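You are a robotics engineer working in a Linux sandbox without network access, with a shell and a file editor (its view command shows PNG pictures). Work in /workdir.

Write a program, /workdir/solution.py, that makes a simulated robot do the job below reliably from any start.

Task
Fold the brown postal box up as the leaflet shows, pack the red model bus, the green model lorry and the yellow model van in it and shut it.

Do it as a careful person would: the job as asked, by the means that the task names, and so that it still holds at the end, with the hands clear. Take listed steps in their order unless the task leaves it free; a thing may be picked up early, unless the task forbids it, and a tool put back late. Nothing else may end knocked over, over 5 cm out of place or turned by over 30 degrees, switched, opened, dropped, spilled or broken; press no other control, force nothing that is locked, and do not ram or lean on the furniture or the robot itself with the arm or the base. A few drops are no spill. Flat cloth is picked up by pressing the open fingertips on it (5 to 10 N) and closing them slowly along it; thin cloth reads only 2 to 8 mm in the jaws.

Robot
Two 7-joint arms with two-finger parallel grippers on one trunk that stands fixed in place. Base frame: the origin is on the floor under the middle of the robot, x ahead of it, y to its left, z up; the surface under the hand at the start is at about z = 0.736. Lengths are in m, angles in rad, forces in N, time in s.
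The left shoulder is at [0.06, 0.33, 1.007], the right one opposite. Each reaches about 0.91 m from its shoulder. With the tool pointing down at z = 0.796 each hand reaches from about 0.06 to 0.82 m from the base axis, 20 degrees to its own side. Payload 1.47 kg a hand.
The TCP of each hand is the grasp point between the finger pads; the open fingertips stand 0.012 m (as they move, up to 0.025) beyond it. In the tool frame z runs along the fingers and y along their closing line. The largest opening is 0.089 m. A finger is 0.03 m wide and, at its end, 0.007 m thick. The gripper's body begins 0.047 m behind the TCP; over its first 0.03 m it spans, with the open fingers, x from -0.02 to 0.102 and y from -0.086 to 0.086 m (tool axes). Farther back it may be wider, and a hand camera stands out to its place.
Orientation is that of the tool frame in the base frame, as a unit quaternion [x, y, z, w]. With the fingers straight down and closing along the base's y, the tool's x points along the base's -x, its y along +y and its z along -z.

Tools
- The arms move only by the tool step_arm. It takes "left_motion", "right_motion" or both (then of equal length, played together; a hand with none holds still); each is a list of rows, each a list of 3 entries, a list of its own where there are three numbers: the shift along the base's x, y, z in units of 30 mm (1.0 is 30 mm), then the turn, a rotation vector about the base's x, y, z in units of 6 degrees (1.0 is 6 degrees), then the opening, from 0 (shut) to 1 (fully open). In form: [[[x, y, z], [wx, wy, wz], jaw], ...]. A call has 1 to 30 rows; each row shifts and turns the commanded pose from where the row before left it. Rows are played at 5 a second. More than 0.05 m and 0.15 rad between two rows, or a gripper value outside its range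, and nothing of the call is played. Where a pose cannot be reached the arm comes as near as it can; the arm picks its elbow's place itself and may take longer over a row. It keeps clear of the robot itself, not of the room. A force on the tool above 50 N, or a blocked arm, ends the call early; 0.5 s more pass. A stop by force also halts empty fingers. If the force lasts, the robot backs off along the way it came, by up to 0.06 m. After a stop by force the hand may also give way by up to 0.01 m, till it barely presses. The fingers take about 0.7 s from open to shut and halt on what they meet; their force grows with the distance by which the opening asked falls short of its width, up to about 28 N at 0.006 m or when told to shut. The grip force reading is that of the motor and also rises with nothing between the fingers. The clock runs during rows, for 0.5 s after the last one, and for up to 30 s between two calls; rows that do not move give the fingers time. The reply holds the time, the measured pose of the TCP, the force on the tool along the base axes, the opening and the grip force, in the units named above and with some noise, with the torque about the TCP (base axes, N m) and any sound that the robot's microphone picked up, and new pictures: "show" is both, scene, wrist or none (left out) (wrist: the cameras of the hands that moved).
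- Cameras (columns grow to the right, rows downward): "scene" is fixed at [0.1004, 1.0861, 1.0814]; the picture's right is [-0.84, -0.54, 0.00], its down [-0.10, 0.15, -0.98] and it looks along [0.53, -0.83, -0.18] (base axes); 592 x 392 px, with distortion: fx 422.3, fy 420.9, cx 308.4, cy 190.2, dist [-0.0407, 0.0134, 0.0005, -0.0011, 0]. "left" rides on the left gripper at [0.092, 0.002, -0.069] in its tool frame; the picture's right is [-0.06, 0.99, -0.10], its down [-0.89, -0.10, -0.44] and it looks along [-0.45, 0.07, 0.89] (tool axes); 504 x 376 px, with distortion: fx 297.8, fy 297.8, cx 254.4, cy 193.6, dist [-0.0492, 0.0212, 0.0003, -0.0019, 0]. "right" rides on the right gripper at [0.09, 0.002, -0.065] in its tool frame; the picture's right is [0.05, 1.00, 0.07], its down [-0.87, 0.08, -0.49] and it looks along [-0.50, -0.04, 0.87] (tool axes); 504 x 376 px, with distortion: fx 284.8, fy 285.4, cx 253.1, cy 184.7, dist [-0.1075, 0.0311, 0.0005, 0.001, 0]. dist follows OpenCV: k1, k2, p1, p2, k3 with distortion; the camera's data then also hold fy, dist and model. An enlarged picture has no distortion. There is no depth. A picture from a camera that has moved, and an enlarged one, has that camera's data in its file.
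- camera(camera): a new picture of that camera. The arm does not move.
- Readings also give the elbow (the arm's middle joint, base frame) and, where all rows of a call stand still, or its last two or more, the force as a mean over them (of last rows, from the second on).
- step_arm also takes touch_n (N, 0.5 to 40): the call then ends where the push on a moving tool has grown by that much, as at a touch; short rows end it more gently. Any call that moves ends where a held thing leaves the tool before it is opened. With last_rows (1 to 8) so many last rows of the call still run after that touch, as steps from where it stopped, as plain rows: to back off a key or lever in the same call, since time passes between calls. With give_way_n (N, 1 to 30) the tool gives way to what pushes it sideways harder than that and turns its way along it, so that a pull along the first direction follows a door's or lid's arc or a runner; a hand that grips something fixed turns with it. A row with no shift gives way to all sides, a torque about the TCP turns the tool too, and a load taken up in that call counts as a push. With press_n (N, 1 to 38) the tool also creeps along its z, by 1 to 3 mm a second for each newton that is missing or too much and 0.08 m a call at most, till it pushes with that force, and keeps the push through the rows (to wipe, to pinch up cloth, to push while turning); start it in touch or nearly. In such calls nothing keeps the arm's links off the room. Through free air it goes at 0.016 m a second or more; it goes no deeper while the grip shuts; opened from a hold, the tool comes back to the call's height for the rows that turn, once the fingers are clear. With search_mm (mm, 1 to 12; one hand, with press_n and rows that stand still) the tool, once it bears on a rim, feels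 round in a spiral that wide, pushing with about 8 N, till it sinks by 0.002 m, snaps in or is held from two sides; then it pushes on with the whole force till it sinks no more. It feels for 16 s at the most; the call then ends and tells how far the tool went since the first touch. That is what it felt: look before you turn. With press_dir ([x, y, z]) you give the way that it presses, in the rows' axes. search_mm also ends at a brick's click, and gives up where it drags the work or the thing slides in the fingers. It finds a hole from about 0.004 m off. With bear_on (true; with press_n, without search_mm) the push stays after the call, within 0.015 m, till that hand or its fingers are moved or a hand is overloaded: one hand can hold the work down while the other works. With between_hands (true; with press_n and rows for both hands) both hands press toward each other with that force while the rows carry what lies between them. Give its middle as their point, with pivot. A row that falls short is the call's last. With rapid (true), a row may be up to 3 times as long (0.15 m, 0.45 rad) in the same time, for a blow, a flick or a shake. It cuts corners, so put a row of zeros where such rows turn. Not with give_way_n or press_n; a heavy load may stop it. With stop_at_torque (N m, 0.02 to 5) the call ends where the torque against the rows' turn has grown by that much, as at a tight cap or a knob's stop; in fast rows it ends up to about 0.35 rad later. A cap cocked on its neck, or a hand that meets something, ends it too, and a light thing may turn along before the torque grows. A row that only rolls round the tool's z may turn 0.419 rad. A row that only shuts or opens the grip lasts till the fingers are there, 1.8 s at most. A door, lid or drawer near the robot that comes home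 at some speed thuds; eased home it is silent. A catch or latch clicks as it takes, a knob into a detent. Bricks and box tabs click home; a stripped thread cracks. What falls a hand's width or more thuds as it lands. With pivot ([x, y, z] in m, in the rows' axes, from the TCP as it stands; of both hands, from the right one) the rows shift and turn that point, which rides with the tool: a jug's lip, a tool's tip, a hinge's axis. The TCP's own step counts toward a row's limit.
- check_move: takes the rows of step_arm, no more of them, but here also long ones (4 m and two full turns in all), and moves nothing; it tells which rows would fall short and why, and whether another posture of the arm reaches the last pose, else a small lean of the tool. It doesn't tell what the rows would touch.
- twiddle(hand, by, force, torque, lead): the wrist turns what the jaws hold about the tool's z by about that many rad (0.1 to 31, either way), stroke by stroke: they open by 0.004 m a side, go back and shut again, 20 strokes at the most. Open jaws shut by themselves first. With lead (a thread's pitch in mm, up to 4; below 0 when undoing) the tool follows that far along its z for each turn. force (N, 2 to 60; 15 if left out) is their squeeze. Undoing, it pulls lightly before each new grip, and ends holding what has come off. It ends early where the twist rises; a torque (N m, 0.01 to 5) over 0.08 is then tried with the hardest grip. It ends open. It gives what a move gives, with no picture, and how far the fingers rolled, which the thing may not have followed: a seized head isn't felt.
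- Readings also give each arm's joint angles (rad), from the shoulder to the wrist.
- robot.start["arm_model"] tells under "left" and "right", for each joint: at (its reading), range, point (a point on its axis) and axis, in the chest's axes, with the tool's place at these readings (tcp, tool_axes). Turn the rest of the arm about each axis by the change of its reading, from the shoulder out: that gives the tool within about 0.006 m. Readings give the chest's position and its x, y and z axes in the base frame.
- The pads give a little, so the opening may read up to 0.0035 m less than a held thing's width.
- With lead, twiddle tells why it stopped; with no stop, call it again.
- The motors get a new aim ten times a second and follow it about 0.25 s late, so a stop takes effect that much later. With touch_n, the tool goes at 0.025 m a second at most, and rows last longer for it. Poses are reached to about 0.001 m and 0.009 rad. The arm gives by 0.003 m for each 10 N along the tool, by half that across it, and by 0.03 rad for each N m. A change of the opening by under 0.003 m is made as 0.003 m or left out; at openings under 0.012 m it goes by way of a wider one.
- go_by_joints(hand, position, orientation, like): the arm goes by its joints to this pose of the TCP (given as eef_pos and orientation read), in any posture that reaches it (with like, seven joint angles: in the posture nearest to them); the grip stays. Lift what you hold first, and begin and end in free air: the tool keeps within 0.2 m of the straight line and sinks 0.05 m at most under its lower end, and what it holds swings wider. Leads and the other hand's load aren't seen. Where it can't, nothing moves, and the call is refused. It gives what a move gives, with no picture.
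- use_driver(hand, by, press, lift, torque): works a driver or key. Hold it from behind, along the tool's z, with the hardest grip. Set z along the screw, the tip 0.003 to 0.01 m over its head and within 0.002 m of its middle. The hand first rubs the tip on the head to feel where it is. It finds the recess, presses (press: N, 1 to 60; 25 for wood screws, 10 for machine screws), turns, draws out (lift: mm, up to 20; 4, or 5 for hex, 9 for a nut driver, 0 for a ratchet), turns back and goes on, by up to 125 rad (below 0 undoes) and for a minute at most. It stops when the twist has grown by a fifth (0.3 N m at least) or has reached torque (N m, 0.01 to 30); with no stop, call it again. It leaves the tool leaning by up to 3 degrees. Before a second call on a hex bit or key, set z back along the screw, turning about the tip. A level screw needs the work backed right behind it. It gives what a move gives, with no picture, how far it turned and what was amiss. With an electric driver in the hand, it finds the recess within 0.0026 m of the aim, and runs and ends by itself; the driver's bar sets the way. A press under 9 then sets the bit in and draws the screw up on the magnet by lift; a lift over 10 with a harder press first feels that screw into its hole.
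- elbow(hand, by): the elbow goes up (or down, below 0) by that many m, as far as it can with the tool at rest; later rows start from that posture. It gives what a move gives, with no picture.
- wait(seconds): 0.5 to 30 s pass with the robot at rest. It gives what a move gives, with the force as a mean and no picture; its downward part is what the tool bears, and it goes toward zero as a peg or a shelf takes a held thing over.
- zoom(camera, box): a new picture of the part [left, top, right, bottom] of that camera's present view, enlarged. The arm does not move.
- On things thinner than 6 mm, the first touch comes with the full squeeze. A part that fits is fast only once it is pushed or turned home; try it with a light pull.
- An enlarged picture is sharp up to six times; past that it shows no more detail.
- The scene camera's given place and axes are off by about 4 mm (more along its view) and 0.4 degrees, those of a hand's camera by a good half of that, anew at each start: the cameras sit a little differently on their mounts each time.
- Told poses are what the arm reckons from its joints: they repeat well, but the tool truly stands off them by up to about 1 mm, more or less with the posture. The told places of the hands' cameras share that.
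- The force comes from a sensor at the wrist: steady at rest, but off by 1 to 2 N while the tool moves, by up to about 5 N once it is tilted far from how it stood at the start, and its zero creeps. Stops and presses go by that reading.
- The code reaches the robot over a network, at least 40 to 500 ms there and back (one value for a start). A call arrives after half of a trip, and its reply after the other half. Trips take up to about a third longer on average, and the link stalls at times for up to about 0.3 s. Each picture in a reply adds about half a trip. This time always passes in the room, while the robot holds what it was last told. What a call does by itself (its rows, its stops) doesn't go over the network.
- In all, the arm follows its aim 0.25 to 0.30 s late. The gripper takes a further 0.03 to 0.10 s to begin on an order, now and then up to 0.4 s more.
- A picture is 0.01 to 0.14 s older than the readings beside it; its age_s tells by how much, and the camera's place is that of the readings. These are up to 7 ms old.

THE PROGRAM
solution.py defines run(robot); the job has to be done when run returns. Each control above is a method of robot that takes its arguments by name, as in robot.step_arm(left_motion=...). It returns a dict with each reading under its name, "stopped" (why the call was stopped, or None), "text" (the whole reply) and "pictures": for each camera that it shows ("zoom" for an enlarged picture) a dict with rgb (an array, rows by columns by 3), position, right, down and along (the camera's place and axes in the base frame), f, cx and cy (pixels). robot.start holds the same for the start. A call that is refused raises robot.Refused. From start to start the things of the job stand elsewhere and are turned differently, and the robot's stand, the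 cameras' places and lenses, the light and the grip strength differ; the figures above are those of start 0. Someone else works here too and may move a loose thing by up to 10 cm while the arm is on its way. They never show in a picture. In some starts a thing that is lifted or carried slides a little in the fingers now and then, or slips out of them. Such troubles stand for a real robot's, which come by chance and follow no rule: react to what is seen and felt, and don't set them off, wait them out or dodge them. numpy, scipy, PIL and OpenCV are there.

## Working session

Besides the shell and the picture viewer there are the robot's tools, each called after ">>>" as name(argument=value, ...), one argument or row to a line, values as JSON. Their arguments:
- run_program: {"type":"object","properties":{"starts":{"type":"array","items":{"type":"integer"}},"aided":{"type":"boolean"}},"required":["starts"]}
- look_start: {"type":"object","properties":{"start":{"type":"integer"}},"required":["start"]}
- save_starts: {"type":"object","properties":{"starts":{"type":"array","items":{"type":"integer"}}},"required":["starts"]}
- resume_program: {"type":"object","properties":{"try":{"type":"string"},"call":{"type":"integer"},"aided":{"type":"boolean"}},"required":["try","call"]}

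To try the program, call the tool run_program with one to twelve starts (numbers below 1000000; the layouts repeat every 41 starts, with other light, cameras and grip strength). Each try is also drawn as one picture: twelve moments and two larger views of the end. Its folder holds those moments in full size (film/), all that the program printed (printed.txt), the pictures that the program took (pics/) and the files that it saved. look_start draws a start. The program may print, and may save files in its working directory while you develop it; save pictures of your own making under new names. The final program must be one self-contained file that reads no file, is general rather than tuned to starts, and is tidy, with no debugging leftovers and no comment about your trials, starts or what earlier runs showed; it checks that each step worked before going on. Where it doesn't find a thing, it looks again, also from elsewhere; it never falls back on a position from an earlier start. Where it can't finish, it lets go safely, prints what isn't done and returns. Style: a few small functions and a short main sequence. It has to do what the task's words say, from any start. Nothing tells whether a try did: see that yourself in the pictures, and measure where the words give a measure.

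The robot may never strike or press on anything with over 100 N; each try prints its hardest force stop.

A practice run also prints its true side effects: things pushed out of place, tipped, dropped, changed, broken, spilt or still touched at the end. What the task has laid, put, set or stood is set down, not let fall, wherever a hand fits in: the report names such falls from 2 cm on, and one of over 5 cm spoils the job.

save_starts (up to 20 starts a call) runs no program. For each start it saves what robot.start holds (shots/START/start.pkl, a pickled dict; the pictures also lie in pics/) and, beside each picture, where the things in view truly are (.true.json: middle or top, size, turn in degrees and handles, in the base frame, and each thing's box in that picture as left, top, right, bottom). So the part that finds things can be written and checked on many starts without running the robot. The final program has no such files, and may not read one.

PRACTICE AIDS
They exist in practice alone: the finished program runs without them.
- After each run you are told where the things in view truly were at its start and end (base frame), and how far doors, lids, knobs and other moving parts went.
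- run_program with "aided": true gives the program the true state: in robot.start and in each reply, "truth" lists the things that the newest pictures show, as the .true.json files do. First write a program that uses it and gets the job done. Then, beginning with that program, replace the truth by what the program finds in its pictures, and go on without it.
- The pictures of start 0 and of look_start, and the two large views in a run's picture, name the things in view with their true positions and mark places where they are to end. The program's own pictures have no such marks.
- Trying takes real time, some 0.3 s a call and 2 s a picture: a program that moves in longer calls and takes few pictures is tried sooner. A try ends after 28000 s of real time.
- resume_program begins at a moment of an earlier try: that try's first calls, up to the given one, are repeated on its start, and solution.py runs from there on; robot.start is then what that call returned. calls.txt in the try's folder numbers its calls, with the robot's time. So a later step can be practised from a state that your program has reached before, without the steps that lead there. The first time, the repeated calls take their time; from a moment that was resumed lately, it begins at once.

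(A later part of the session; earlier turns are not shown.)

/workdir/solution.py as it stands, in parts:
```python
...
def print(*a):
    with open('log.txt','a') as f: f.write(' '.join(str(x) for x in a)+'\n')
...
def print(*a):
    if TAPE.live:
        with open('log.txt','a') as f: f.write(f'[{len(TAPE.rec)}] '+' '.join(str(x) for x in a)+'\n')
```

```bash
cd /workdir
cat > dev/m.py <<'E'
import numpy as np
import cv2
from scipy.spatial.transform import Rotation as Rot

SIDE = {'left': 1, 'right': -1}
OTHER = {'left': 'right', 'right': 'left'}
FULL = 88.8
DOWN = np.diag([-1., 1., -1.])


def turn2(deg):
    c, s = np.cos(np.radians(deg)), np.sin(np.radians(deg))
    return np.array([[c, -s], [s, c]])


def tool_axes(pose):
    lean = Rot.from_rotvec([-pose[5], pose[4], 0], degrees=True)
    return (lean * Rot.from_euler('z', pose[3], degrees=True)).as_matrix() @ DOWN


def tip_length(gap):
    return np.sqrt(55 ** 2 - (gap / 2 - 9) ** 2) - 30.2


def tcp(pose):
    return pose[:3] - tool_axes(pose)[:, 2] * tip_length(pose[6])


class Frame:
    def __init__(self, x, y, z, yaw):
        self.o, self.yaw = np.array([x, y, z], float), yaw

    def point(self, p):
        p = np.asarray(p, float)
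        return self.o + np.concatenate([p[..., :2] @ turn2(self.yaw).T, p[..., 2:]], -1)

    def local(self, p):
        p = np.asarray(p, float) - self.o
        return np.concatenate([p[..., :2] @ turn2(self.yaw), p[..., 2:]], -1)

    def pose(self, p, yaw=0, lean=(0, 0), gap=0, pad=None):
        pose = np.array([*self.point(p), yaw + self.yaw, *(turn2(self.yaw) @ lean), gap])
        if pad is not None:
            across = tool_axes(pose)[:, 1]
            pose[:3] -= across * gap / 2 * np.sign(across[:2] @ turn2(self.yaw) @ pad)
        return pose


class Arms:
    def __init__(self, robot):
        self.robot, self.last, self.heard = robot, robot.start, []
        self.aim = {h: np.zeros(7) for h in SIDE}
        self.aim = {h: self.measured(h) for h in SIDE}
        self.loaded = set()

    def measured(self, hand):
        axes = Rot.from_quat(self.last[hand + '_orientation']).as_matrix()
        gap = self.last[hand + '_width'] * 1000
        up = -axes[:, 2]
        lean = up[:2] * np.degrees(np.arccos(min(up[2], 1))) / max(np.hypot(*up[:2]), 1e-9)
        pose = np.array([0, 0, 0, self.aim[hand][3], *lean, gap])
        rest = tool_axes(pose).T @ axes
        pose[3] -= np.degrees(np.arctan2(rest[1, 0], rest[0, 0]))
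        pose[:3] = np.array(self.last[hand + '_eef_pos']) * 1000 - up * tip_length(gap)
        return pose

    def force(self, hand):
        return np.array(self.last[hand + '_ft_force'])

    def resync(self, hand):
        pose, gap = self.measured(hand), self.aim[hand][6]
        pose[:3] += tool_axes(pose)[:, 2] * (tip_length(gap) - tip_length(pose[6]))
        pose[6] = gap
        self.aim[hand] = pose

    def move(self, step=40, **kw):
        ways = {h: np.vstack([self.aim[h], kw.pop(h)]) for h in SIDE if h in kw}
        legs = max(len(w) for w in ways.values())
        ways = {h: np.vstack([w] + [w[-1]] * (legs - len(w))) for h, w in ways.items()}
        poses = {h: [] for h in ways}
        for i in range(legs - 1):
            change = [w[i + 1] - w[i] for w in ways.values()]
            n = max(1, *(int(np.ceil(max(np.linalg.norm(d[:3]) / step, np.linalg.norm(d[3:6]) / 7.5, abs(d[6]) / min(20, 2 * step)))) for d in change))
            for h, w in ways.items():
                poses[h] += list(np.linspace(w[i], w[i + 1], n + 1)[1:])
        for first in range(0, len(poses[h]), 30):
            rows = {h + '_motion': [self.row(h, p) for p in poses[h][first:first + 30]] for h in ways}
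            self.last = self.robot.step_arm(**rows, **kw)
            note(self)
            if self.last['stopped']:
                for h in ways:
                    self.resync(h)
                return False
        return True

    def row(self, hand, pose):
        old, self.aim[hand] = self.aim[hand], pose
        turn = Rot.from_matrix(tool_axes(pose) @ tool_axes(old).T).as_rotvec(degrees=True)
        return [((tcp(pose) - tcp(old)) / 30).tolist(), (turn / 6).tolist(), float(np.clip(pose[6] / FULL, 0, 1))]

    def go(self, hand, *way, **kw):
        return self.move(**{hand: list(way)}, **kw)


def raised(pose, dz):
    return pose + [0, 0, dz, 0, 0, 0, 0]


def at_height(pose, z):
    return raised(pose, z - pose[2])
E
cat > dev/aid.py <<'E'

PB = 'brown postal box'
def things(a): return {t['name']: t for t in a.last.get('truth', [])}
def truebox(a):
    T = things(a)
    M={'':(0,0),' back wall':(71.5,0),' front wall':(-71.5,0),' left side':(0,86.5),' right side':(0,-86.5)}
    a=np.array([M[k] for k in M if PB+k in T]); b=np.array([T[PB+k].get('pivot',T[PB+k]['centre'])[:2] for k in M if PB+k in T])*1000
    A=a-a.mean(0);B=b-b.mean(0); th=np.degrees(np.arctan2((A[:,0]*B[:,1]-A[:,1]*B[:,0]).sum(),(A*B).sum()))
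    c=b.mean(0)-turn2(th)@a.mean(0)
    return Frame(c[0],c[1],T[PB]['centre'][2]*1000-1.5,th)
SH={'left side':'LS','right side':'RS','left front ear':'LFE','right front ear':'RFE','left back ear':'LBE','right back ear':'RBE','front wall':'FW','wall top':'WT','inner wall':'IW','back wall':'BW','lid':'LID','lid flap':'FL','left lid wing':'LW','right lid wing':'RW'}
def angles(a, only=None):
    T = things(a)
    s = ' '.join(f"{v}={T[PB+' '+k]['now']:.0f}" for k, v in SH.items() if PB + ' ' + k in T and abs(T[PB+' '+k]['now'])>0.5 and (not only or v in only))
    if PB in T:
        B=truebox(a); s += f" box {B.o[0]:.0f} {B.o[1]:.0f} {B.yaw:.1f}" + (f" tilt {T[PB]['tilt']}" if T[PB]['tilt'] else '')
    return s
ONLY=None
def rep(a, B, tag, *hands):
    o = f'{tag}:'
    f = lambda v: ','.join(f'{x:.0f}' for x in v)
    for h in hands:
        m = a.measured(h); F = a.force(h); F[:2] = F[:2] @ turn2(B.yaw)
        o += f" {h[0]} {f(B.local(m[:3]))} e {f(B.local(m[:3])-B.local(a.aim[h][:3]))} F {','.join(f'{x:.1f}' for x in F)} w{m[6]:.0f}"
    print(o, '|', angles(a, ONLY))
KNOWN=('clock','left_','right_','chest','left joints','right joints','stops so far','hardest')
def note(a):
    for l in a.last['text'].split('\n'):
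        if not l.startswith(KNOWN) and 'changed by as' not in l: print('   !', l[:170])
def zoomat(a, p, w):
    cam = a.robot.start['pictures']['scene']
    d = np.array(p) / 1000 - cam['position']; z = d @ cam['along']
    u = cam['cx'] + cam['f'] * (d @ cam['right']) / z; v = cam['cy'] + cam['f'] * (d @ cam['down']) / z
    w = w / 1000 * cam['f'] / z
    a.robot.zoom(camera='scene', box=[max(0,int(u - w)), max(0,int(v - w * 2 / 3)), min(591,int(u + w)), min(391,int(v + w * 2 / 3))])
E
cat > dev/e5.py <<'E'

def hop(a, B, clear=95, **goal):
    z = B.o[2] + clear
    a.move(**{h: [at_height(a.aim[h], max(z, a.aim[h][2]))] for h in goal}, step=25)
    for h in a.loaded & set(goal):
        a.resync(h)
    a.loaded -= set(goal)
    a.move(**{h: [at_height(p, max(z, p[2])), p] for h, p in goal.items()}, step=30)

def pin(a, B, h, force=25):
    a.go(h, at_height(a.aim[h], B.o[2]), step=5)
    a.go(h, *[a.aim[h]] * 4, press_n=force, bear_on=True, press_dir=[0, 0, -1])
    a.loaded.add(h)
    B2 = truebox(a); B.o[:2] = B2.o[:2]; B.yaw = B2.yaw
    rep(a, B, 'pin', h)

def lift_side(a, B, h):
    s = SIDE[h]
    pad = lambda y, z: B.pose([0, s * y, z], 0, (0, s * 6), 44, (0, s))
    hop(a, B, **{h: pad(145, 15), OTHER[h]: B.pose([0, -s * 45, 15], 0, (0, -s * 12))})
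    pin(a, B, OTHER[h])
    arc = lambda t, r: pad(86.5 + r * np.cos(np.radians(t)), -0.3 + r * np.sin(np.radians(t)))
    a.go(h, pad(143, -0.3), pad(143, -0.3), arc(0, 39), step=4); rep(a, B, 'edge', h)
    a.go(h, *[arc(t, 39 + t / 15) for t in range(5, 81, 5)], step=4); rep(a, B, 'up', h)

def ear(a, B, h, e, g):
    s = SIDE[h]
    def corner(t, r=42):
        t = np.radians(t)
        return B.pose([e * (68.2 + r * np.cos(t) + 16), s * (86.5 - r * np.sin(t) + 8 * max(np.cos(t), 0)), 9], 0, (0, 0), 62, (0, -s))
    start = B.pose([e * 126, s * 135, 9], 0, (0, 0), 62, (0, -s))
    hop(a, B, 80, **{h: start})
    a.go(h, corner(0), corner(30), step=8); rep(a, B, 'e30', h)
    a.go(h, corner(60), corner(90), step=8); rep(a, B, 'e90', h)
    a.go(h, corner(110), corner(130), step=8); rep(a, B, 'e130', h)
    shut = lambda g: B.pose([e * 46, s * 88, 9], 0, (0, 0), g, (0, s))
    a.go(h, shut(g), shut(g), step=6); rep(a, B, 'pinch', h)
    a.go(h, B.pose([e * 90, s * 112, 9], 0, (0, 0), 88, (0, s)), step=10); rep(a, B, 'open', h)

def run(robot):
    a = Arms(robot); B = truebox(a)
    lift_side(a, B, 'left'); lift_side(a, B, 'right')
    def push(s, t, r=36):
        t = np.radians(t)
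        return B.pose([0, s * (86.5 + r * np.cos(t) + 7 * np.sin(t)), max(8, 1.5 + r * np.sin(t) + max(0, -4 * np.cos(t)))], 0, (0, s * 20))
    hop(a, B, **{h: B.pose([0, s * 150, 8], 0, (0, s * 20)) for h, s in SIDE.items()}); rep(a, B, 'free')
    for w in (10, 30):
        a.move(**{h: [push(s, t) for t in range(15, 136, 15)] for h, s in SIDE.items()}, step=10); rep(a, B, 'over', 'left', 'right')
        a.last = robot.wait(seconds=w); rep(a, B, 'held', 'left', 'right')
        a.move(**{h: [push(s, t) for t in range(120, 29, -15)] for h, s in SIDE.items()}, step=10); rep(a, B, 'rest')
    B = truebox(a)
    for h, s in SIDE.items():
        hop(a, B, **{h: B.pose([-126, s * 160, 80]), OTHER[h]: B.pose([0, -s * 45, 15], 0, (0, -s * 12))})
        pin(a, B, OTHER[h], 15)
        ear(a, B, h, -1, 25); ear(a, B, h, 1, 17)
    hop(a, B, left=B.pose([-185, 0, 60], 90, (-6, 0), 44, (-1, 0)), right=B.pose([35, -100, 120], -90, (18, 0)))
    rep(a, B, 'end')
    zoomat(a, B.o, 250)
E
./mk "m aid e5"
```

```text
(no output)
```

>>> run_program(
  starts=[4],
  aided=true,
)

```text
start 4: the program ran to its end; ended at 163 s after 59 calls; force stops 0; side effects: none; picture: runs/010_start4/film.png
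truly, at the start (base frame, m): brown postal box middle [0.47, 0.114, 0.745], turned -87.0 degrees; red model bus middle [0.377, -0.203, 0.763], turned 48.0 degrees; brown postal box inside top [0.471, 0.114, 0.747], turned -87.0 degrees; green model lorry middle [0.431, -0.237, 0.764], turned -119.0 degrees; yellow model van middle [0.509, -0.253, 0.763], turned -168.0 degrees; model board middle [0.449, -0.241, 0.748], turned 50.0 degrees; brown postal box front wall middle [0.373, 0.109, 0.745], turned to -0.0 degrees (shut 90.0, open 0.0); brown postal box wall top middle [0.344, 0.108, 0.745], turned to -0.0 degrees (shut 90.0, open 0.0); brown postal box inner wall middle [0.315, 0.107, 0.745], turned to -0.0 degrees (shut 90.0, open 0.0); brown postal box right front ear middle [0.377, -0.002, 0.745], turned to -0.0 degrees (shut 90.0, open 0.0); brown postal box right side middle [0.475, 0.002, 0.745], turned to -0.0 degrees (shut 90.0, open 0.0); brown postal box left front ear middle [0.367, 0.221, 0.745], turned to -0.0 degrees (shut 90.0, open 0.0); brown postal box left side middle [0.465, 0.226, 0.745], turned to -0.0 degrees (shut 90.0, open 0.0); brown postal box right back ear middle [0.571, 0.006, 0.745], turned to 0.0 degrees (shut 90.0, open 0.0); brown postal box back wall middle [0.567, 0.118, 0.745], turned to -0.0 degrees (shut 90.0, open 0.0); brown postal box left back ear middle [0.561, 0.23, 0.745], turned to 0.0 degrees (shut 90.0, open 0.0)
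truly, at the end (base frame, m): brown postal box middle [0.479, 0.127, 0.745], turned -100.0 degrees; red model bus middle [0.377, -0.203, 0.763], turned 48.0 degrees; brown postal box inside top [0.481, 0.127, 0.747], turned -100.0 degrees; green model lorry middle [0.431, -0.237, 0.764], turned -119.0 degrees; yellow model van middle [0.509, -0.253, 0.763], turned -168.0 degrees; brown postal box right front ear middle [0.377, 0.057, 0.779], turned to 48.4 degrees (shut 90.0, open 0.0); brown postal box wall top middle [0.355, 0.15, 0.745], turned to 0.8 degrees (shut 90.0, open 0.0); brown postal box inner wall middle [0.327, 0.155, 0.746], turned to 0.0 degrees (shut 90.0, open 0.0); brown postal box front wall middle [0.383, 0.145, 0.745], turned to 0.0 degrees (shut 90.0, open 0.0); brown postal box right back ear middle [0.549, 0.026, 0.779], turned to 49.9 degrees (shut 90.0, open 0.0); brown postal box right side middle [0.461, 0.025, 0.764], turned to 47.9 degrees (shut 90.0, open 0.0); brown postal box left front ear middle [0.403, 0.251, 0.758], turned to 1.0 degrees (shut 90.0, open 0.0); brown postal box right lid wing middle [0.65, -0.007, 0.745], turned to 0.2 degrees (shut 90.0, open 0.0); brown postal box back wall middle [0.575, 0.11, 0.745], turned to -0.0 degrees (shut 90.0, open 0.0); brown postal box lid middle [0.665, 0.093, 0.745], turned to 0.0 degrees (shut 90.0, open 0.0); brown postal box left side middle [0.499, 0.234, 0.758], turned to 29.8 degrees (shut 90.0, open 0.0)
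truly, parts that move: brown postal box front wall turns from 90 (shut) to 0 (open) degrees: -0 at the start, -0 to 0.1 on the way, 0 at the end; brown postal box wall top turns from 90 (shut) to 0 (open) degrees: -0 at the start, -0 to 0.8 on the way, 0.8 at the end; brown postal box inner wall turns from 90 (shut) to 0 (open) degrees: -0 at the start, -0 to -0 on the way, 0 at the end; brown postal box right front ear turns from 90 (shut) to 0 (open) degrees: -0 at the start, -1.7 to 91.8 on the way, 48.4 at the end; brown postal box right side turns from 90 (shut) to 0 (open) degrees: -0 at the start, -0 to 92.4 on the way, 47.9 at the end; brown postal box left front ear turns from 90 (shut) to 0 (open) degrees: -0 at the start, -1.3 to 4.8 on the way, 1 at the end; brown postal box left side turns from 90 (shut) to 0 (open) degrees: -0 at the start, -0 to 74.2 on the way, 29.8 at the end; brown postal box right back ear turns from 90 (shut) to 0 (open) degrees: 0 at the start, 0 to 96.2 on the way, 49.9 at the end
```

```bash
cd /workdir && ./lg
```

```text
runs/010_start4
[4] pin: r 1,-45,3 e 2,2,3 F -5.6,-8.2,25.4 w0 |  box 471 116 2.5
[5] edge: l 0,113,3 e 0,9,1 F -1.7,16.8,4.4 w47 |  box 471 116 2.6
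[6] up: l 0,76,52 e 0,4,7 F -4.9,7.7,14.2 w46 | LS=74 box 471 116 2.5
[10] pin: l 1,66,3 e 1,-0,3 F -8.8,2.9,25.0 w0 | LS=35 RS=1 box 472 95 3.3
[11] edge: r 2,-112,3 e 2,-8,1 F -2.7,-12.9,7.5 w47 | LS=35 RS=1 box 473 96 3.1
[12] up: r 2,-75,49 e 2,-3,3 F 1.5,-3.9,3.8 w45 | LS=35 RS=77 box 474 96 3.4
[14] free: | LS=11 RS=36 BW=2 box 476 127 2.2 tilt 6
[15] over: l 0,66,30 e 0,-0,-0 F 0.3,-0.1,-0.1 w0 r 1,-66,28 e 1,0,-1 F 0.3,-0.2,-0.1 w0 | LS=25 RS=36 box 476 126 2.2
[16] held: l 0,66,30 e 0,-0,-0 F 0.4,-0.0,-0.1 w0 r 0,-66,29 e 0,-0,-1 F 0.4,-0.3,0.1 w0 | LS=25 RS=36 box 476 126 2.2
[17] rest: | LS=25 RS=36 LW=1 box 476 126 2.2
[18] over: l -0,65,30 e -0,-1,-0 F 0.2,-0.0,-0.4 w0 r 1,-66,29 e 1,-0,-1 F 0.2,-0.2,-0.1 w0 | LS=25 RS=36 box 476 126 2.2
[19] held: l -0,66,30 e -0,-0,-0 F 0.4,-0.1,-0.2 w0 r 1,-66,29 e 1,-0,-0 F 0.3,-0.1,0.0 w0 | LS=25 RS=36 box 476 126 2.2
[20] rest: | LS=25 RS=36 LW=1 box 476 126 2.2
[24] pin: r 0,-45,3 e 1,1,3 F -3.9,-5.4,15.4 w0 | LS=25 RS=36 box 477 127 2.2
[27] e30: l -120,103,10 e 0,-0,1 F 0.5,-0.0,-0.2 w62 | LS=22 RS=36 LFE=-1 box 477 127 2.0
[28] e90: l -86,81,9 e -2,6,-0 F -5.5,11.0,5.6 w64 | LS=30 RS=36 LFE=4 box 491 112 1.1
[29] e130: l -60,86,8 e -2,0,-1 F -3.4,0.9,-0.7 w62 | LS=33 RS=36 LFE=4 box 493 112 -1.1
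[30] pinch: l -47,84,12 e -1,8,3 F -8.7,18.7,16.5 w29 | LS=41 RS=36 LFE=5 box 502 96 -3.1
[31] open: l -90,68,10 e 0,0,1 F 0.2,0.1,-0.3 w89 | LS=31 RS=36 LFE=1 box 500 98 -1.8
[34] e30: l 125,108,12 e 4,5,3 F 3.9,4.9,3.1 w64 | LS=48 RS=36 LFE=1 LBE=5 LW=1 box 500 97 -2.5
[35] e90: l 84,76,9 e 0,1,0 F 0.5,0.1,-0.5 w62 | LS=31 RS=36 LFE=1 LBE=1 LW=1 box 500 98 -2.5
[36] e130: l 58,86,9 e 1,1,-0 F 0.1,0.1,-0.4 w62 | LS=31 RS=36 LFE=1 LBE=1 LW=1 box 500 98 -2.5
[37] pinch: l 54,86,16 e 8,7,7 F 6.0,10.0,13.0 w24 | LS=34 RS=36 LFE=1 LBE=1 LW=1 box 500 98 -2.2
[38] open: l 91,68,8 e 1,0,-1 F 0.5,0.1,-0.3 w88 | LS=30 RS=36 LFE=1 LBE=1 LW=1 box 500 98 -2.4
[42] pin: l -26,73,4 e 1,-0,4 F -4.5,1.8,15.3 w0 | LS=30 RS=36 LFE=1 LBE=1 LW=1 box 499 98 -2.2
[45] e30: r -123,-103,11 e -2,1,2 F -3.5,-3.1,4.3 w66 | LS=30 RS=76 LFE=1 RFE=8 LBE=1 LW=1 box 501 98 -2.0
[46] e90: r -84,-76,8 e 0,-0,-1 F -1.4,-1.0,-1.1 w61 | LS=30 RS=51 LFE=1 RFE=38 LBE=1 LW=1 box 509 102 2.5
[47] e130: r -57,-85,9 e 0,1,-0 F -2.2,0.2,-0.6 w61 | LS=30 RS=35 LFE=1 RFE=90 LBE=1 LW=1 box 512 102 4.5
[48] pinch: r -47,-77,8 e -1,-2,-1 F -3.8,-4.0,0.3 w26 | LS=30 RS=33 LFE=1 RFE=92 LBE=1 LW=1 box 519 106 8.9
[49] open: r -89,-68,9 e 1,-0,0 F -0.1,-0.4,0.2 w88 | LS=30 RS=35 LFE=1 RFE=49 LBE=1 LW=1 box 519 106 8.9
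[52] e30: r 123,-106,11 e 3,-3,2 F 2.3,-2.9,2.1 w61 | LS=30 RS=87 LFE=1 RFE=48 LBE=1 RBE=12 box 519 106 8.9
[53] e90: r 89,-79,11 e 5,-3,2 F 3.9,-3.8,2.5 w61 | LS=30 RS=92 LFE=1 RFE=48 LBE=1 RBE=54 WT=1 box 495 130 2.4
[54] e130: r 62,-88,10 e 5,-3,1 F 5.9,-2.6,1.9 w61 | LS=30 RS=87 LFE=1 RFE=48 LBE=1 RBE=96 WT=1 box 484 128 -5.8
[55] pinch: r 50,-82,9 e 4,-3,0 F 4.3,-1.2,-0.5 w17 | LS=30 RS=46 LFE=1 LBE=1 RBE=94 WT=1 box 479 127 -10.2
[56] open: r 90,-69,9 e 0,-1,-0 F -0.7,-0.3,-0.1 w88 | LS=30 RS=48 LFE=1 LBE=1 RBE=50 WT=1 box 479 127 -10.4
[58] end: | LS=30 RS=48 LFE=1 RFE=48 RBE=50 WT=1 box 479 127 -10.4
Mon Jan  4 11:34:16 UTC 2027
```

```bash
cd /workdir && python3 - <<'E'
s=open('dev/e5.py').read()
s=s[:s.index('def lift_side')]+'''
def holder(B, h):
    s = SIDE[h]
    return B.pose([0, s * 38, 18], s * 270, (0, s * 16), 60)

def lift_side(a, B, h, waits):
    s = SIDE[h]
    pad = lambda y, z, lean=6, gap=44: B.pose([0, s * y, z], s * 180, (0, s * lean), gap, (0, s))
    hop(a, B, **{h: pad(145, 15), OTHER[h]: holder(B, OTHER[h])})
    pin(a, B, OTHER[h])
    arc = lambda t, r: pad(86.5 + r * np.cos(np.radians(t)), -0.3 + r * np.sin(np.radians(t)))
    a.go(h, pad(143, -0.3), pad(143, -0.3), arc(0, 40), step=4); rep(a, B, 'edge', h)
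    a.go(h, *[arc(t, np.interp(t, [25, 55], [40, 48])) for t in range(5, 56, 5)], step=5); rep(a, B, 'up', h)
    a.go(h, pad(88, 36, 12, 34), step=8); rep(a, B, '90', h)
    for w in waits:
        a.go(h, pad(75, 35, 16, 30), pad(62, 28, 18, 26), step=8); rep(a, B, 'over', h)
        a.last = a.robot.wait(seconds=w); rep(a, B, f'held {w}', h)
        a.go(h, pad(75, 35, 16, 30), pad(112, 36, 6, 44), step=10); rep(a, B, 'rest', h)
    hop(a, B, **{h: pad(112, 80)})

'''+s[s.index('def ear'):s.index('def run')].replace("9], 0,","9], s * 180,")+'''
def run(robot):
    a = Arms(robot); B = truebox(a)
    lift_side(a, B, 'left', (.5, 5, 15, 30)); lift_side(a, B, 'right', (20,))
    for h in ('right', 'left'):
        s = SIDE[h]
        if h == 'left':
            hop(a, B, **{h: B.pose([-126, s * 160, 80], s * 180), OTHER[h]: holder(B, OTHER[h])})
            pin(a, B, OTHER[h], 20)
        ear(a, B, h, -1, 25); ear(a, B, h, 1, 17)
        a.go(h, raised(a.aim[h], 70))
    hop(a, B, left=B.pose([-185, 0, 60], 270, (-6, 0), 44, (-1, 0)), right=B.pose([35, -100, 120], -180, (18, 0)))
    rep(a, B, 'end')
    zoomat(a, B.o, 250)
'''
open('dev/e5.py','w').write(s)
E
./mk "m aid e5"
```

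```text
(no output)
```

>>> run_program(
  starts=[4],
  aided=true,
)

```text
start 4: the program ran to its end; ended at 213 s after 71 calls; force stops 0; side effects: none; picture: runs/011_start4/film.png
truly, at the start (base frame, m): brown postal box middle [0.47, 0.114, 0.745], turned -87.0 degrees; red model bus middle [0.377, -0.203, 0.763], turned 48.0 degrees; brown postal box inside top [0.471, 0.114, 0.747], turned -87.0 degrees; green model lorry middle [0.431, -0.237, 0.764], turned -119.0 degrees; yellow model van middle [0.509, -0.253, 0.763], turned -168.0 degrees; model board middle [0.449, -0.241, 0.748], turned 50.0 degrees; brown postal box front wall middle [0.373, 0.109, 0.745], turned to -0.0 degrees (shut 90.0, open 0.0); brown postal box wall top middle [0.344, 0.108, 0.745], turned to -0.0 degrees (shut 90.0, open 0.0); brown postal box inner wall middle [0.315, 0.107, 0.745], turned to -0.0 degrees (shut 90.0, open 0.0); brown postal box right front ear middle [0.377, -0.002, 0.745], turned to -0.0 degrees (shut 90.0, open 0.0); brown postal box right side middle [0.475, 0.002, 0.745], turned to -0.0 degrees (shut 90.0, open 0.0); brown postal box left front ear middle [0.367, 0.221, 0.745], turned to -0.0 degrees (shut 90.0, open 0.0); brown postal box left side middle [0.465, 0.226, 0.745], turned to -0.0 degrees (shut 90.0, open 0.0); brown postal box right back ear middle [0.571, 0.006, 0.745], turned to 0.0 degrees (shut 90.0, open 0.0); brown postal box back wall middle [0.567, 0.118, 0.745], turned to -0.0 degrees (shut 90.0, open 0.0); brown postal box left back ear middle [0.561, 0.23, 0.745], turned to 0.0 degrees (shut 90.0, open 0.0)
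truly, at the end (base frame, m): brown postal box middle [0.474, 0.115, 0.745], turned -87.0 degrees; red model bus middle [0.377, -0.203, 0.763], turned 48.0 degrees; brown postal box inside top [0.476, 0.116, 0.747], turned -87.0 degrees; green model lorry middle [0.431, -0.237, 0.764], turned -119.0 degrees; yellow model van middle [0.509, -0.253, 0.763], turned -168.0 degrees; brown postal box inner wall middle [0.32, 0.108, 0.745], turned to -0.0 degrees (shut 90.0, open 0.0); brown postal box wall top middle [0.348, 0.109, 0.745], turned to -0.0 degrees (shut 90.0, open 0.0); brown postal box front wall middle [0.377, 0.111, 0.745], turned to 0.0 degrees (shut 90.0, open 0.0); brown postal box right back ear middle [0.548, 0.055, 0.776], turned to 85.1 degrees (shut 90.0, open 0.0); brown postal box left front ear middle [0.397, 0.175, 0.776], turned to 77.8 degrees (shut 90.0, open 0.0); brown postal box right side middle [0.479, 0.024, 0.77], turned to 77.6 degrees (shut 90.0, open 0.0); brown postal box right front ear middle [0.403, 0.048, 0.776], turned to 77.8 degrees (shut 90.0, open 0.0); brown postal box back wall middle [0.572, 0.12, 0.745], turned to 0.0 degrees (shut 90.0, open 0.0); brown postal box left side middle [0.47, 0.207, 0.771], turned to 79.1 degrees (shut 90.0, open 0.0); brown postal box left back ear middle [0.542, 0.182, 0.776], turned to 84.0 degrees (shut 90.0, open 0.0); brown postal box right lid wing middle [0.671, 0.024, 0.745], turned to 0.0 degrees (shut 90.0, open 0.0)
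truly, parts that move: brown postal box front wall turns from 90 (shut) to 0 (open) degrees: -0 at the start, -0 to -0 on the way, 0 at the end; brown postal box wall top turns from 90 (shut) to 0 (open) degrees: -0 at the start, -0 to -0 on the way, -0 at the end; brown postal box inner wall turns from 90 (shut) to 0 (open) degrees: -0 at the start, -0 to -0 on the way, -0 at the end; brown postal box right front ear turns from 90 (shut) to 0 (open) degrees: -0 at the start, -0 to 148.5 on the way, 77.8 at the end; brown postal box right side turns from 90 (shut) to 0 (open) degrees: -0 at the start, -0 to 130.1 on the way, 77.6 at the end; brown postal box left front ear turns from 90 (shut) to 0 (open) degrees: -0 at the start, -0 to 148.4 on the way, 77.8 at the end; brown postal box left side turns from 90 (shut) to 0 (open) degrees: -0 at the start, -0 to 132.4 on the way, 79.1 at the end; brown postal box right back ear turns from 90 (shut) to 0 (open) degrees: 0 at the start, 0 to 161.3 on the way, 85.1 at the end
```

```bash
cd /workdir && ./lg
```

```text
runs/011_start4
[5] pin: r 0,-38,7 e 1,1,7 F -5.8,-8.0,25.9 w63 |  box 470 114 2.5
[6] edge: l 0,113,3 e 0,9,1 F 0.4,15.5,3.4 w46 |  box 470 114 2.5
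[7] up: l 0,95,43 e 0,3,1 F 1.2,6.9,1.8 w45 | LS=50 box 470 114 2.5
[8] 90: l 1,73,40 e 1,1,1 F 0.9,3.6,2.0 w34 | LS=86 box 471 114 2.4
[9] over: l 1,51,33 e 1,1,1 F 0.8,2.8,1.9 w26 | LS=132 box 471 114 2.5
[10] held 0.5: l 1,51,33 e 1,1,1 F 0.8,2.7,1.7 w26 | LS=132 box 471 114 2.5
[11] rest: l 1,90,39 e 1,0,1 F 0.1,0.1,-0.5 w44 | LS=71 box 471 114 2.7
[12] over: l 0,50,33 e 0,1,1 F -0.3,3.2,1.0 w26 | LS=132 box 471 115 2.7
[13] held 5: l 1,51,33 e 1,1,1 F 0.1,3.3,0.7 w26 | LS=132 box 471 115 2.7
[14] rest: l 1,90,39 e 1,-0,1 F 0.4,-0.2,-0.3 w44 | LS=78 box 471 115 2.5
[15] over: l 0,50,33 e 0,0,1 F 0.0,3.3,0.8 w27 | LS=132 box 471 115 2.5
[16] held 15: l 1,50,33 e 1,0,1 F 0.9,3.4,0.6 w27 | LS=132 box 472 115 2.4
[17] rest: l 1,90,40 e 1,-0,1 F 0.2,0.2,-0.3 w44 | LS=78 box 472 115 2.4
[18] over: l 0,50,33 e 0,1,1 F -0.4,2.8,1.0 w26 | LS=132 box 472 115 2.4
[19] held 30: l 1,51,33 e 1,1,1 F 0.6,3.0,0.8 w26 | LS=132 box 472 116 2.7
[20] rest: l 0,90,40 e 0,0,1 F -0.1,0.2,-0.2 w44 | LS=79 box 472 116 2.7
[23]    ! stopped in row 3 (right hand): the held thing left the tool; the commanded pose is now the measured one
[26] pin: l -0,38,7 e 1,-0,7 F -6.4,1.2,26.1 w63 | LS=79 box 472 115 2.7
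[27] edge: r 1,-113,3 e 1,-8,1 F -1.7,-12.8,6.5 w46 | LS=79 box 472 115 2.9
[28] up: r 1,-96,41 e 1,-4,0 F 0.3,-6.2,1.7 w45 | LS=79 RS=47 box 473 116 2.9
[29] 90: r -0,-73,40 e -0,-2,1 F 0.2,-2.5,2.2 w34 | LS=79 RS=87 box 473 116 2.9
[30] over: r -0,-51,33 e -0,-1,1 F -0.9,-2.7,3.1 w27 | LS=79 RS=129 box 473 116 2.9
[31] held 20: r 0,-51,33 e 0,-1,1 F 0.9,-2.5,2.0 w27 | LS=79 RS=130 box 473 116 2.9
[32] rest: r -0,-90,39 e -0,-0,1 F 0.2,-0.3,-0.1 w44 | LS=79 RS=77 box 473 116 2.9
[37] e30: r -121,-104,9 e -1,-0,0 F -0.1,-0.9,0.0 w62 | LS=79 RS=89 RFE=32 box 474 115 2.9
[38] e90: r -86,-76,9 e -1,-1,0 F -0.5,-0.7,0.3 w62 | LS=79 RS=86 RFE=87 box 474 115 2.9
[39] e130: r -58,-86,9 e -0,-1,0 F -0.7,0.3,0.0 w62 | LS=79 RS=81 RFE=129 box 474 115 2.9
[40] pinch: r -47,-76,10 e -1,-1,1 F -1.3,-1.2,-0.1 w25 | LS=79 RS=88 RFE=148 box 474 115 2.7
[41] open: r -91,-69,9 e -1,-1,-0 F -0.3,-0.5,0.1 w88 | LS=79 RS=77 RFE=78 box 474 115 2.7
[44] e30: r 120,-105,9 e -1,-1,-0 F 0.8,-0.9,-0.4 w62 | LS=79 RS=90 RFE=78 RBE=34 box 474 115 2.7
[45] e90: r 83,-76,10 e -1,-1,1 F 0.7,-0.8,0.4 w62 | LS=79 RS=89 RFE=78 RBE=96 box 474 115 2.7
[46] e130: r 56,-85,9 e -1,-0,0 F 0.3,0.3,0.2 w62 | LS=79 RS=83 RFE=78 RBE=133 box 474 115 2.7
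[47] pinch: r 46,-80,9 e -0,-0,-0 F 1.2,-0.6,0.0 w17 | LS=79 RS=88 RFE=78 RBE=161 box 474 115 2.7
[48] open: r 89,-69,9 e -1,-1,-0 F -0.0,-0.6,0.0 w88 | LS=79 RS=78 RFE=78 RBE=85 box 474 115 2.7
[50]    ! stopped in row 3 (left hand): the held thing left the tool; the commanded pose is now the measured one
[53] pin: r -1,-39,7 e 1,0,7 F -5.5,-6.6,21.1 w63 | LS=79 RS=78 RFE=78 RBE=85 box 474 115 2.7
[56] e30: l -122,103,9 e -1,-0,0 F -0.2,0.8,-0.5 w61 | LS=89 RS=78 LFE=33 RFE=78 RBE=85 box 474 115 2.7
[57] e90: l -86,76,9 e -2,0,-0 F -0.3,0.2,-0.1 w62 | LS=86 RS=78 LFE=89 RFE=78 RBE=85 box 474 115 2.7
[58] e130: l -59,86,9 e -1,0,-0 F -0.6,0.2,0.0 w62 | LS=82 RS=78 LFE=129 RFE=78 RBE=85 box 474 116 2.7
[59] pinch: l -47,75,9 e -1,-0,-0 F -0.8,0.5,-0.6 w25 | LS=89 RS=78 LFE=148 RFE=78 RBE=85 box 474 116 2.7
[60] open: l -91,68,9 e -1,0,0 F -0.3,0.7,-0.5 w88 | LS=79 RS=78 LFE=78 RFE=78 RBE=85 box 474 116 2.7
[63] e30: l 120,104,9 e -1,0,-0 F -0.2,1.2,-0.4 w61 | LS=90 RS=78 LFE=78 RFE=78 LBE=34 RBE=85 box 475 116 2.9
[64] e90: l 84,76,9 e -1,0,-0 F 0.9,0.2,-0.1 w62 | LS=90 RS=78 LFE=78 RFE=78 LBE=94 RBE=85 box 475 116 2.7
[65] e130: l 57,85,9 e -0,0,-0 F 0.5,-0.6,-0.2 w62 | LS=85 RS=78 LFE=78 RFE=78 LBE=132 RBE=85 box 475 116 2.8
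[66] pinch: l 46,80,9 e -0,0,-0 F 1.1,0.2,-0.8 w18 | LS=89 RS=78 LFE=78 RFE=78 LBE=160 RBE=85 box 475 116 2.8
[67] open: l 90,68,9 e -0,0,-0 F -0.1,-0.1,-0.5 w88 | LS=79 RS=78 LFE=78 RFE=78 LBE=84 RBE=85 box 475 116 2.9
[69]    ! stopped in row 3 (right hand): the held thing left the tool; the commanded pose is now the measured one
[70] end: | LS=79 RS=78 LFE=78 RFE=78 LBE=84 RBE=85 box 474 115 2.9
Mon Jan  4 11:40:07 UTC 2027
```

```bash
cd /workdir
cat > dev/e6.py <<'E'

run5 = run
def run(robot):
    global ONLY
    a, B = run5(robot)
    ONLY = ('LS','LFE','RFE','FW','WT','IW')
    h = 'left'
    pad = lambda x, z, lean=6, gap=44: B.pose([x, 0, z], 270, (-lean, 0), gap, (-1, 0))
    hop(a, B, left=pad(-186, 15), right=B.pose([25, 0, 18], -180, (18, 0), 40))
    pin(a, B, 'right')
    arc = lambda t, r: pad(-71.5 - r * np.cos(np.radians(t)), -0.3 + r * np.sin(np.radians(t)))
    a.go(h, pad(-184, -0.3), pad(-184, -0.3), arc(0, 100), step=4); rep(a, B, 'edge', h)
    for t in (5, 10, 15, 20, 30, 40, 50):
        a.go(h, arc(t, 100), step=4); rep(a, B, f'arc {t}', h)
    zoomat(a, B.point([-60,0,40]), 150)
    for t in (60, 75, 90):
        a.go(h, arc(t, 85), step=6); rep(a, B, f'arc {t}', h)
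    for x, z in ((-60, 85), (-50, 78), (-40, 68), (-35, 58)):
        a.go(h, pad(x, z, 18, 20), step=6); rep(a, B, f'over {x}', h)
    zoomat(a, B.point([-60,0,40]), 120)
    a.go(h, pad(-50, 80, 18, 20), pad(-80, 120, 6, 44), step=10); rep(a, B, 'free', h)
    zoomat(a, B.point([-60,0,40]), 150)
E
echo "    return a, B" >> dev/e5.py; ./mk "m aid e5 e6" 011 71
```

```text
011_start4
```

>>> resume_program(
  try="011_start4",
  call=71,
  aided=true,
)

```text
start 4: the program ran to its end; ended at 247 s after 23 calls; force stops 0; side effects: flat box is still touched; picture: runs/012_start4/film.png
truly, at the start (base frame, m): brown postal box middle [0.47, 0.114, 0.745], turned -87.0 degrees; red model bus middle [0.377, -0.203, 0.763], turned 48.0 degrees; brown postal box inside top [0.471, 0.114, 0.747], turned -87.0 degrees; green model lorry middle [0.431, -0.237, 0.764], turned -119.0 degrees; yellow model van middle [0.509, -0.253, 0.763], turned -168.0 degrees; model board middle [0.449, -0.241, 0.748], turned 50.0 degrees; brown postal box front wall middle [0.373, 0.109, 0.745], turned to -0.0 degrees (shut 90.0, open 0.0); brown postal box wall top middle [0.344, 0.108, 0.745], turned to -0.0 degrees (shut 90.0, open 0.0); brown postal box inner wall middle [0.315, 0.107, 0.745], turned to -0.0 degrees (shut 90.0, open 0.0); brown postal box right front ear middle [0.377, -0.002, 0.745], turned to -0.0 degrees (shut 90.0, open 0.0); brown postal box right side middle [0.475, 0.002, 0.745], turned to -0.0 degrees (shut 90.0, open 0.0); brown postal box left front ear middle [0.367, 0.221, 0.745], turned to -0.0 degrees (shut 90.0, open 0.0); brown postal box left side middle [0.465, 0.226, 0.745], turned to -0.0 degrees (shut 90.0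, open 0.0); brown postal box right back ear middle [0.571, 0.006, 0.745], turned to 0.0 degrees (shut 90.0, open 0.0); brown postal box back wall middle [0.567, 0.118, 0.745], turned to -0.0 degrees (shut 90.0, open 0.0); brown postal box left back ear middle [0.561, 0.23, 0.745], turned to 0.0 degrees (shut 90.0, open 0.0)
truly, at the end (base frame, m): brown postal box middle [0.477, 0.118, 0.745], turned -87.0 degrees; red model bus middle [0.377, -0.203, 0.763], turned 48.0 degrees; brown postal box inside top [0.479, 0.118, 0.747], turned -87.0 degrees; green model lorry middle [0.431, -0.237, 0.764], turned -119.0 degrees; yellow model van middle [0.509, -0.253, 0.763], turned -168.0 degrees; brown postal box back wall middle [0.574, 0.123, 0.745], turned to 0.0 degrees (shut 90.0, open 0.0); brown postal box left back ear middle [0.545, 0.185, 0.776], turned to 84.0 degrees (shut 90.0, open 0.0); brown postal box right back ear middle [0.551, 0.057, 0.776], turned to 85.1 degrees (shut 90.0, open 0.0); brown postal box left side middle [0.473, 0.209, 0.771], turned to 79.1 degrees (shut 90.0, open 0.0); brown postal box right side middle [0.482, 0.026, 0.77], turned to 77.6 degrees (shut 90.0, open 0.0); brown postal box left front ear middle [0.4, 0.178, 0.776], turned to 77.7 degrees (shut 90.0, open 0.0); brown postal box right front ear middle [0.406, 0.05, 0.776], turned to 77.7 degrees (shut 90.0, open 0.0); brown postal box front wall middle [0.38, 0.113, 0.745], turned to 0.0 degrees (shut 90.0, open 0.0); brown postal box wall top middle [0.351, 0.112, 0.745], turned to -0.0 degrees (shut 90.0, open 0.0); brown postal box lid middle [0.666, 0.127, 0.745], turned to -0.0 degrees (shut 90.0, open 0.0); brown postal box inner wall middle [0.323, 0.11, 0.745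], turned to -0.0 degrees (shut 90.0, open 0.0)
truly, parts that move: brown postal box front wall turns from 90 (shut) to 0 (open) degrees: -0 at the start, -0 to -0 on the way, 0 at the end; brown postal box wall top turns from 90 (shut) to 0 (open) degrees: -0 at the start, -0 to -0 on the way, -0 at the end; brown postal box inner wall turns from 90 (shut) to 0 (open) degrees: -0 at the start, -0 to -0 on the way, -0 at the end; brown postal box right front ear turns from 90 (shut) to 0 (open) degrees: -0 at the start, -0 to 148.5 on the way, 77.7 at the end; brown postal box right side turns from 90 (shut) to 0 (open) degrees: -0 at the start, -0 to 130.1 on the way, 77.6 at the end; brown postal box left front ear turns from 90 (shut) to 0 (open) degrees: -0 at the start, -0 to 148.4 on the way, 77.7 at the end; brown postal box left side turns from 90 (shut) to 0 (open) degrees: -0 at the start, -0 to 132.4 on the way, 79.1 at the end; brown postal box right back ear turns from 90 (shut) to 0 (open) degrees: 0 at the start, 0 to 161.3 on the way, 85.1 at the end
```

```bash
cd /workdir && ./lg 3 3 1
```

```text
runs/012_start4
[75] pin: r 25,2,7 e 1,3,7 F -6.9,-6.6,25.5 w42 | LS=79 LFE=78 RFE=78 box 475 116 2.7
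[76] edge: l -160,-1,3 e -11,-1,1 F -18.8,-2.4,6.7 w48 | LS=79 LFE=78 RFE=78 box 476 117 2.7
[77] arc 5: l -150,-1,12 e -0,-1,1 F 0.0,0.3,-0.4 w44 | LS=79 LFE=78 RFE=78 box 476 117 2.7
[78] arc 10: l -148,-1,21 e -0,-1,2 F -0.0,-0.1,-0.5 w44 | LS=79 LFE=78 RFE=78 box 476 117 2.6
[79] arc 15: l -147,-1,29 e -1,-1,1 F -0.2,0.2,-0.5 w44 | LS=79 LFE=78 RFE=78 box 476 117 2.6
[80] arc 20: l -144,-1,38 e -0,-1,2 F -0.2,0.1,-0.4 w44 | LS=79 LFE=78 RFE=78 box 476 117 2.7
[81] arc 30: l -137,-1,54 e -0,-1,2 F 0.1,0.4,0.0 w44 | LS=79 LFE=78 RFE=78 box 476 117 2.7
[82] arc 40: l -126,-0,68 e -0,-0,2 F -0.1,0.0,-0.3 w44 | LS=79 LFE=78 RFE=78 box 476 117 2.9
[83] arc 50: l -114,-0,81 e -0,-0,2 F 0.0,0.3,-0.4 w44 | LS=79 LFE=78 RFE=78 box 477 117 2.9
[85] arc 60: l -92,-1,78 e -0,-1,2 F -0.1,0.4,-0.1 w44 | LS=79 LFE=78 RFE=78 box 477 118 2.9
[86] arc 75: l -72,-1,86 e -0,-1,2 F -0.3,0.6,-0.1 w44 | LS=79 LFE=78 RFE=78 box 477 118 2.7
[87] arc 90: l -50,-1,89 e -0,-1,2 F 0.1,0.1,0.1 w44 | LS=79 LFE=78 RFE=78 box 477 118 2.7
[88] over -60: l -51,-1,90 e -1,-1,2 F -0.1,0.2,-0.5 w20 | LS=79 LFE=78 RFE=78 box 477 118 2.7
[89] over -50: l -41,-0,84 e -0,-0,3 F -0.2,-0.2,-0.1 w20 | LS=79 LFE=78 RFE=78 box 477 118 2.7
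[90] over -40: l -31,-0,73 e -1,-0,2 F 0.0,0.0,0.0 w20 | LS=79 LFE=78 RFE=78 box 477 118 2.7
[91] over -35: l -26,-1,64 e -0,-1,3 F -0.8,-0.4,0.0 w20 | LS=79 LFE=78 RFE=78 box 477 118 2.7
[93] free: l -59,-0,124 e -1,-0,2 F -0.1,0.1,-0.2 w44 | LS=79 LFE=78 RFE=78 box 477 118 2.9
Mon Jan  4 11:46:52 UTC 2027
```

View /workdir/tmp/a.png

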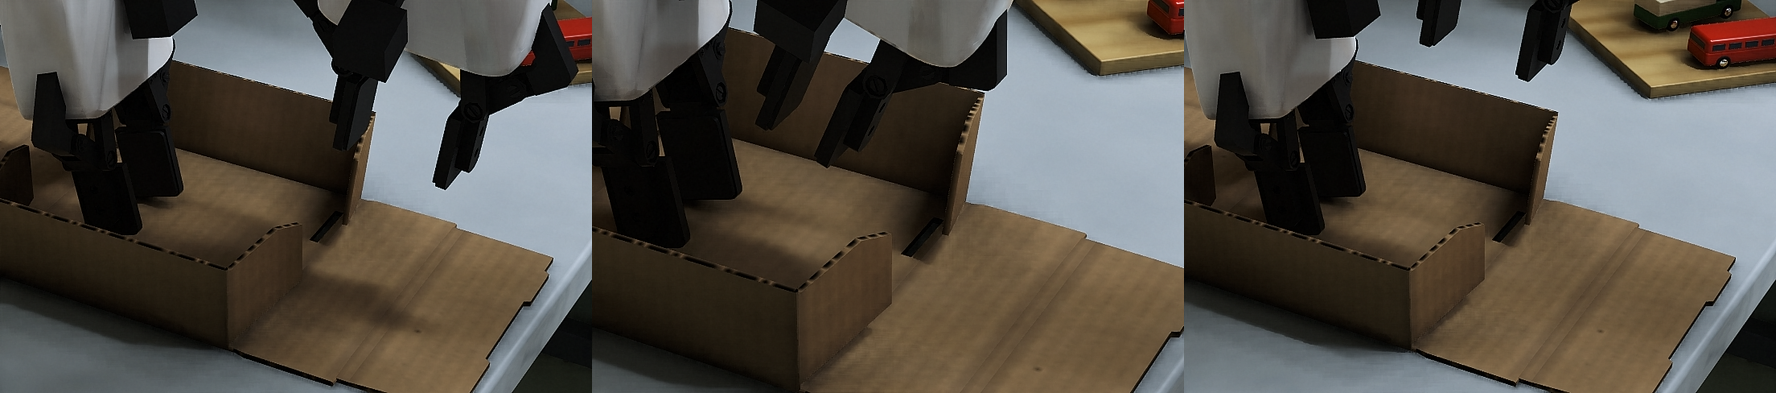

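```bash
cd /workdir && sed -i 's/pad(-184, -0.3), pad(-184, -0.3), arc(0, 100)/pad(-179.5, 6), pad(-179.5, 0.3), pad(-179.5, 0.3), raised(arc(0, 99),.5)/; s/arc(t, 100)/arc(t, 99)/' dev/e6.py; ./mk "m aid e5 e6" 011 71
```

```text
011_start4
```

>>> resume_program(
  try="011_start4",
  call=71,
  aided=true,
)

```text
start 4: the program ran to its end; ended at 247 s after 23 calls; force stops 0; side effects: flat box is still touched; picture: runs/013_start4/film.png
truly, at the start (base frame, m): brown postal box middle [0.47, 0.114, 0.745], turned -87.0 degrees; red model bus middle [0.377, -0.203, 0.763], turned 48.0 degrees; brown postal box inside top [0.471, 0.114, 0.747], turned -87.0 degrees; green model lorry middle [0.431, -0.237, 0.764], turned -119.0 degrees; yellow model van middle [0.509, -0.253, 0.763], turned -168.0 degrees; model board middle [0.449, -0.241, 0.748], turned 50.0 degrees; brown postal box front wall middle [0.373, 0.109, 0.745], turned to -0.0 degrees (shut 90.0, open 0.0); brown postal box wall top middle [0.344, 0.108, 0.745], turned to -0.0 degrees (shut 90.0, open 0.0); brown postal box inner wall middle [0.315, 0.107, 0.745], turned to -0.0 degrees (shut 90.0, open 0.0); brown postal box right front ear middle [0.377, -0.002, 0.745], turned to -0.0 degrees (shut 90.0, open 0.0); brown postal box right side middle [0.475, 0.002, 0.745], turned to -0.0 degrees (shut 90.0, open 0.0); brown postal box left front ear middle [0.367, 0.221, 0.745], turned to -0.0 degrees (shut 90.0, open 0.0); brown postal box left side middle [0.465, 0.226, 0.745], turned to -0.0 degrees (shut 90.0, open 0.0); brown postal box right back ear middle [0.571, 0.006, 0.745], turned to 0.0 degrees (shut 90.0, open 0.0); brown postal box back wall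 middle [0.567, 0.118, 0.745], turned to -0.0 degrees (shut 90.0, open 0.0); brown postal box left back ear middle [0.561, 0.23, 0.745], turned to 0.0 degrees (shut 90.0, open 0.0)
truly, at the end (base frame, m): brown postal box middle [0.479, 0.118, 0.745], turned -87.0 degrees; red model bus middle [0.377, -0.203, 0.763], turned 48.0 degrees; brown postal box inside top [0.481, 0.118, 0.747], turned -87.0 degrees; green model lorry middle [0.431, -0.237, 0.764], turned -119.0 degrees; brown postal box back wall middle [0.577, 0.123, 0.745], turned to 0.0 degrees (shut 90.0, open 0.0); brown postal box left back ear middle [0.547, 0.185, 0.776], turned to 83.9 degrees (shut 90.0, open 0.0); brown postal box right back ear middle [0.553, 0.058, 0.776], turned to 85.1 degrees (shut 90.0, open 0.0); brown postal box left side middle [0.475, 0.21, 0.771], turned to 79.1 degrees (shut 90.0, open 0.0); brown postal box right side middle [0.484, 0.026, 0.77], turned to 77.6 degrees (shut 90.0, open 0.0); brown postal box left front ear middle [0.402, 0.178, 0.776], turned to 77.7 degrees (shut 90.0, open 0.0); brown postal box right front ear middle [0.408, 0.05, 0.776], turned to 77.7 degrees (shut 90.0, open 0.0); brown postal box front wall middle [0.382, 0.113, 0.747], turned to 2.8 degrees (shut 90.0, open 0.0); brown postal box wall top middle [0.354, 0.112, 0.748], turned to -1.4 degrees (shut 90.0, open 0.0); brown postal box lid middle [0.668, 0.128, 0.745], turned to -0.0 degrees (shut 90.0, open 0.0); brown postal box inner wall middle [0.325, 0.11, 0.748], turned to -1.0 degrees (shut 90.0, open 0.0); brown postal box left lid wing middle [0.666, 0.229, 0.745], turned to 0.0 degrees (shut 90.0, open 0.0)
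truly, parts that move: brown postal box front wall turns from 90 (shut) to 0 (open) degrees: -0 at the start, -0 to 15.6 on the way, 2.8 at the end; brown postal box wall top turns from 90 (shut) to 0 (open) degrees: -0 at the start, -1.4 to 12.3 on the way, -1.4 at the end; brown postal box inner wall turns from 90 (shut) to 0 (open) degrees: -0 at the start, -1 to 11.1 on the way, -1 at the end; brown postal box right front ear turns from 90 (shut) to 0 (open) degrees: -0 at the start, -0 to 77.8 on the way, 77.7 at the end; brown postal box right side turns from 90 (shut) to 0 (open) degrees: -0 at the start, -0 to 77.6 on the way, 77.6 at the end; brown postal box left front ear turns from 90 (shut) to 0 (open) degrees: -0 at the start, -0 to 77.8 on the way, 77.7 at the end; brown postal box left side turns from 90 (shut) to 0 (open) degrees: -0 at the start, -0 to 79.1 on the way, 79.1 at the end; brown postal box right back ear turns from 90 (shut) to 0 (open) degrees: 0 at the start, 0 to 85.1 on the way, 85.1 at the end
```

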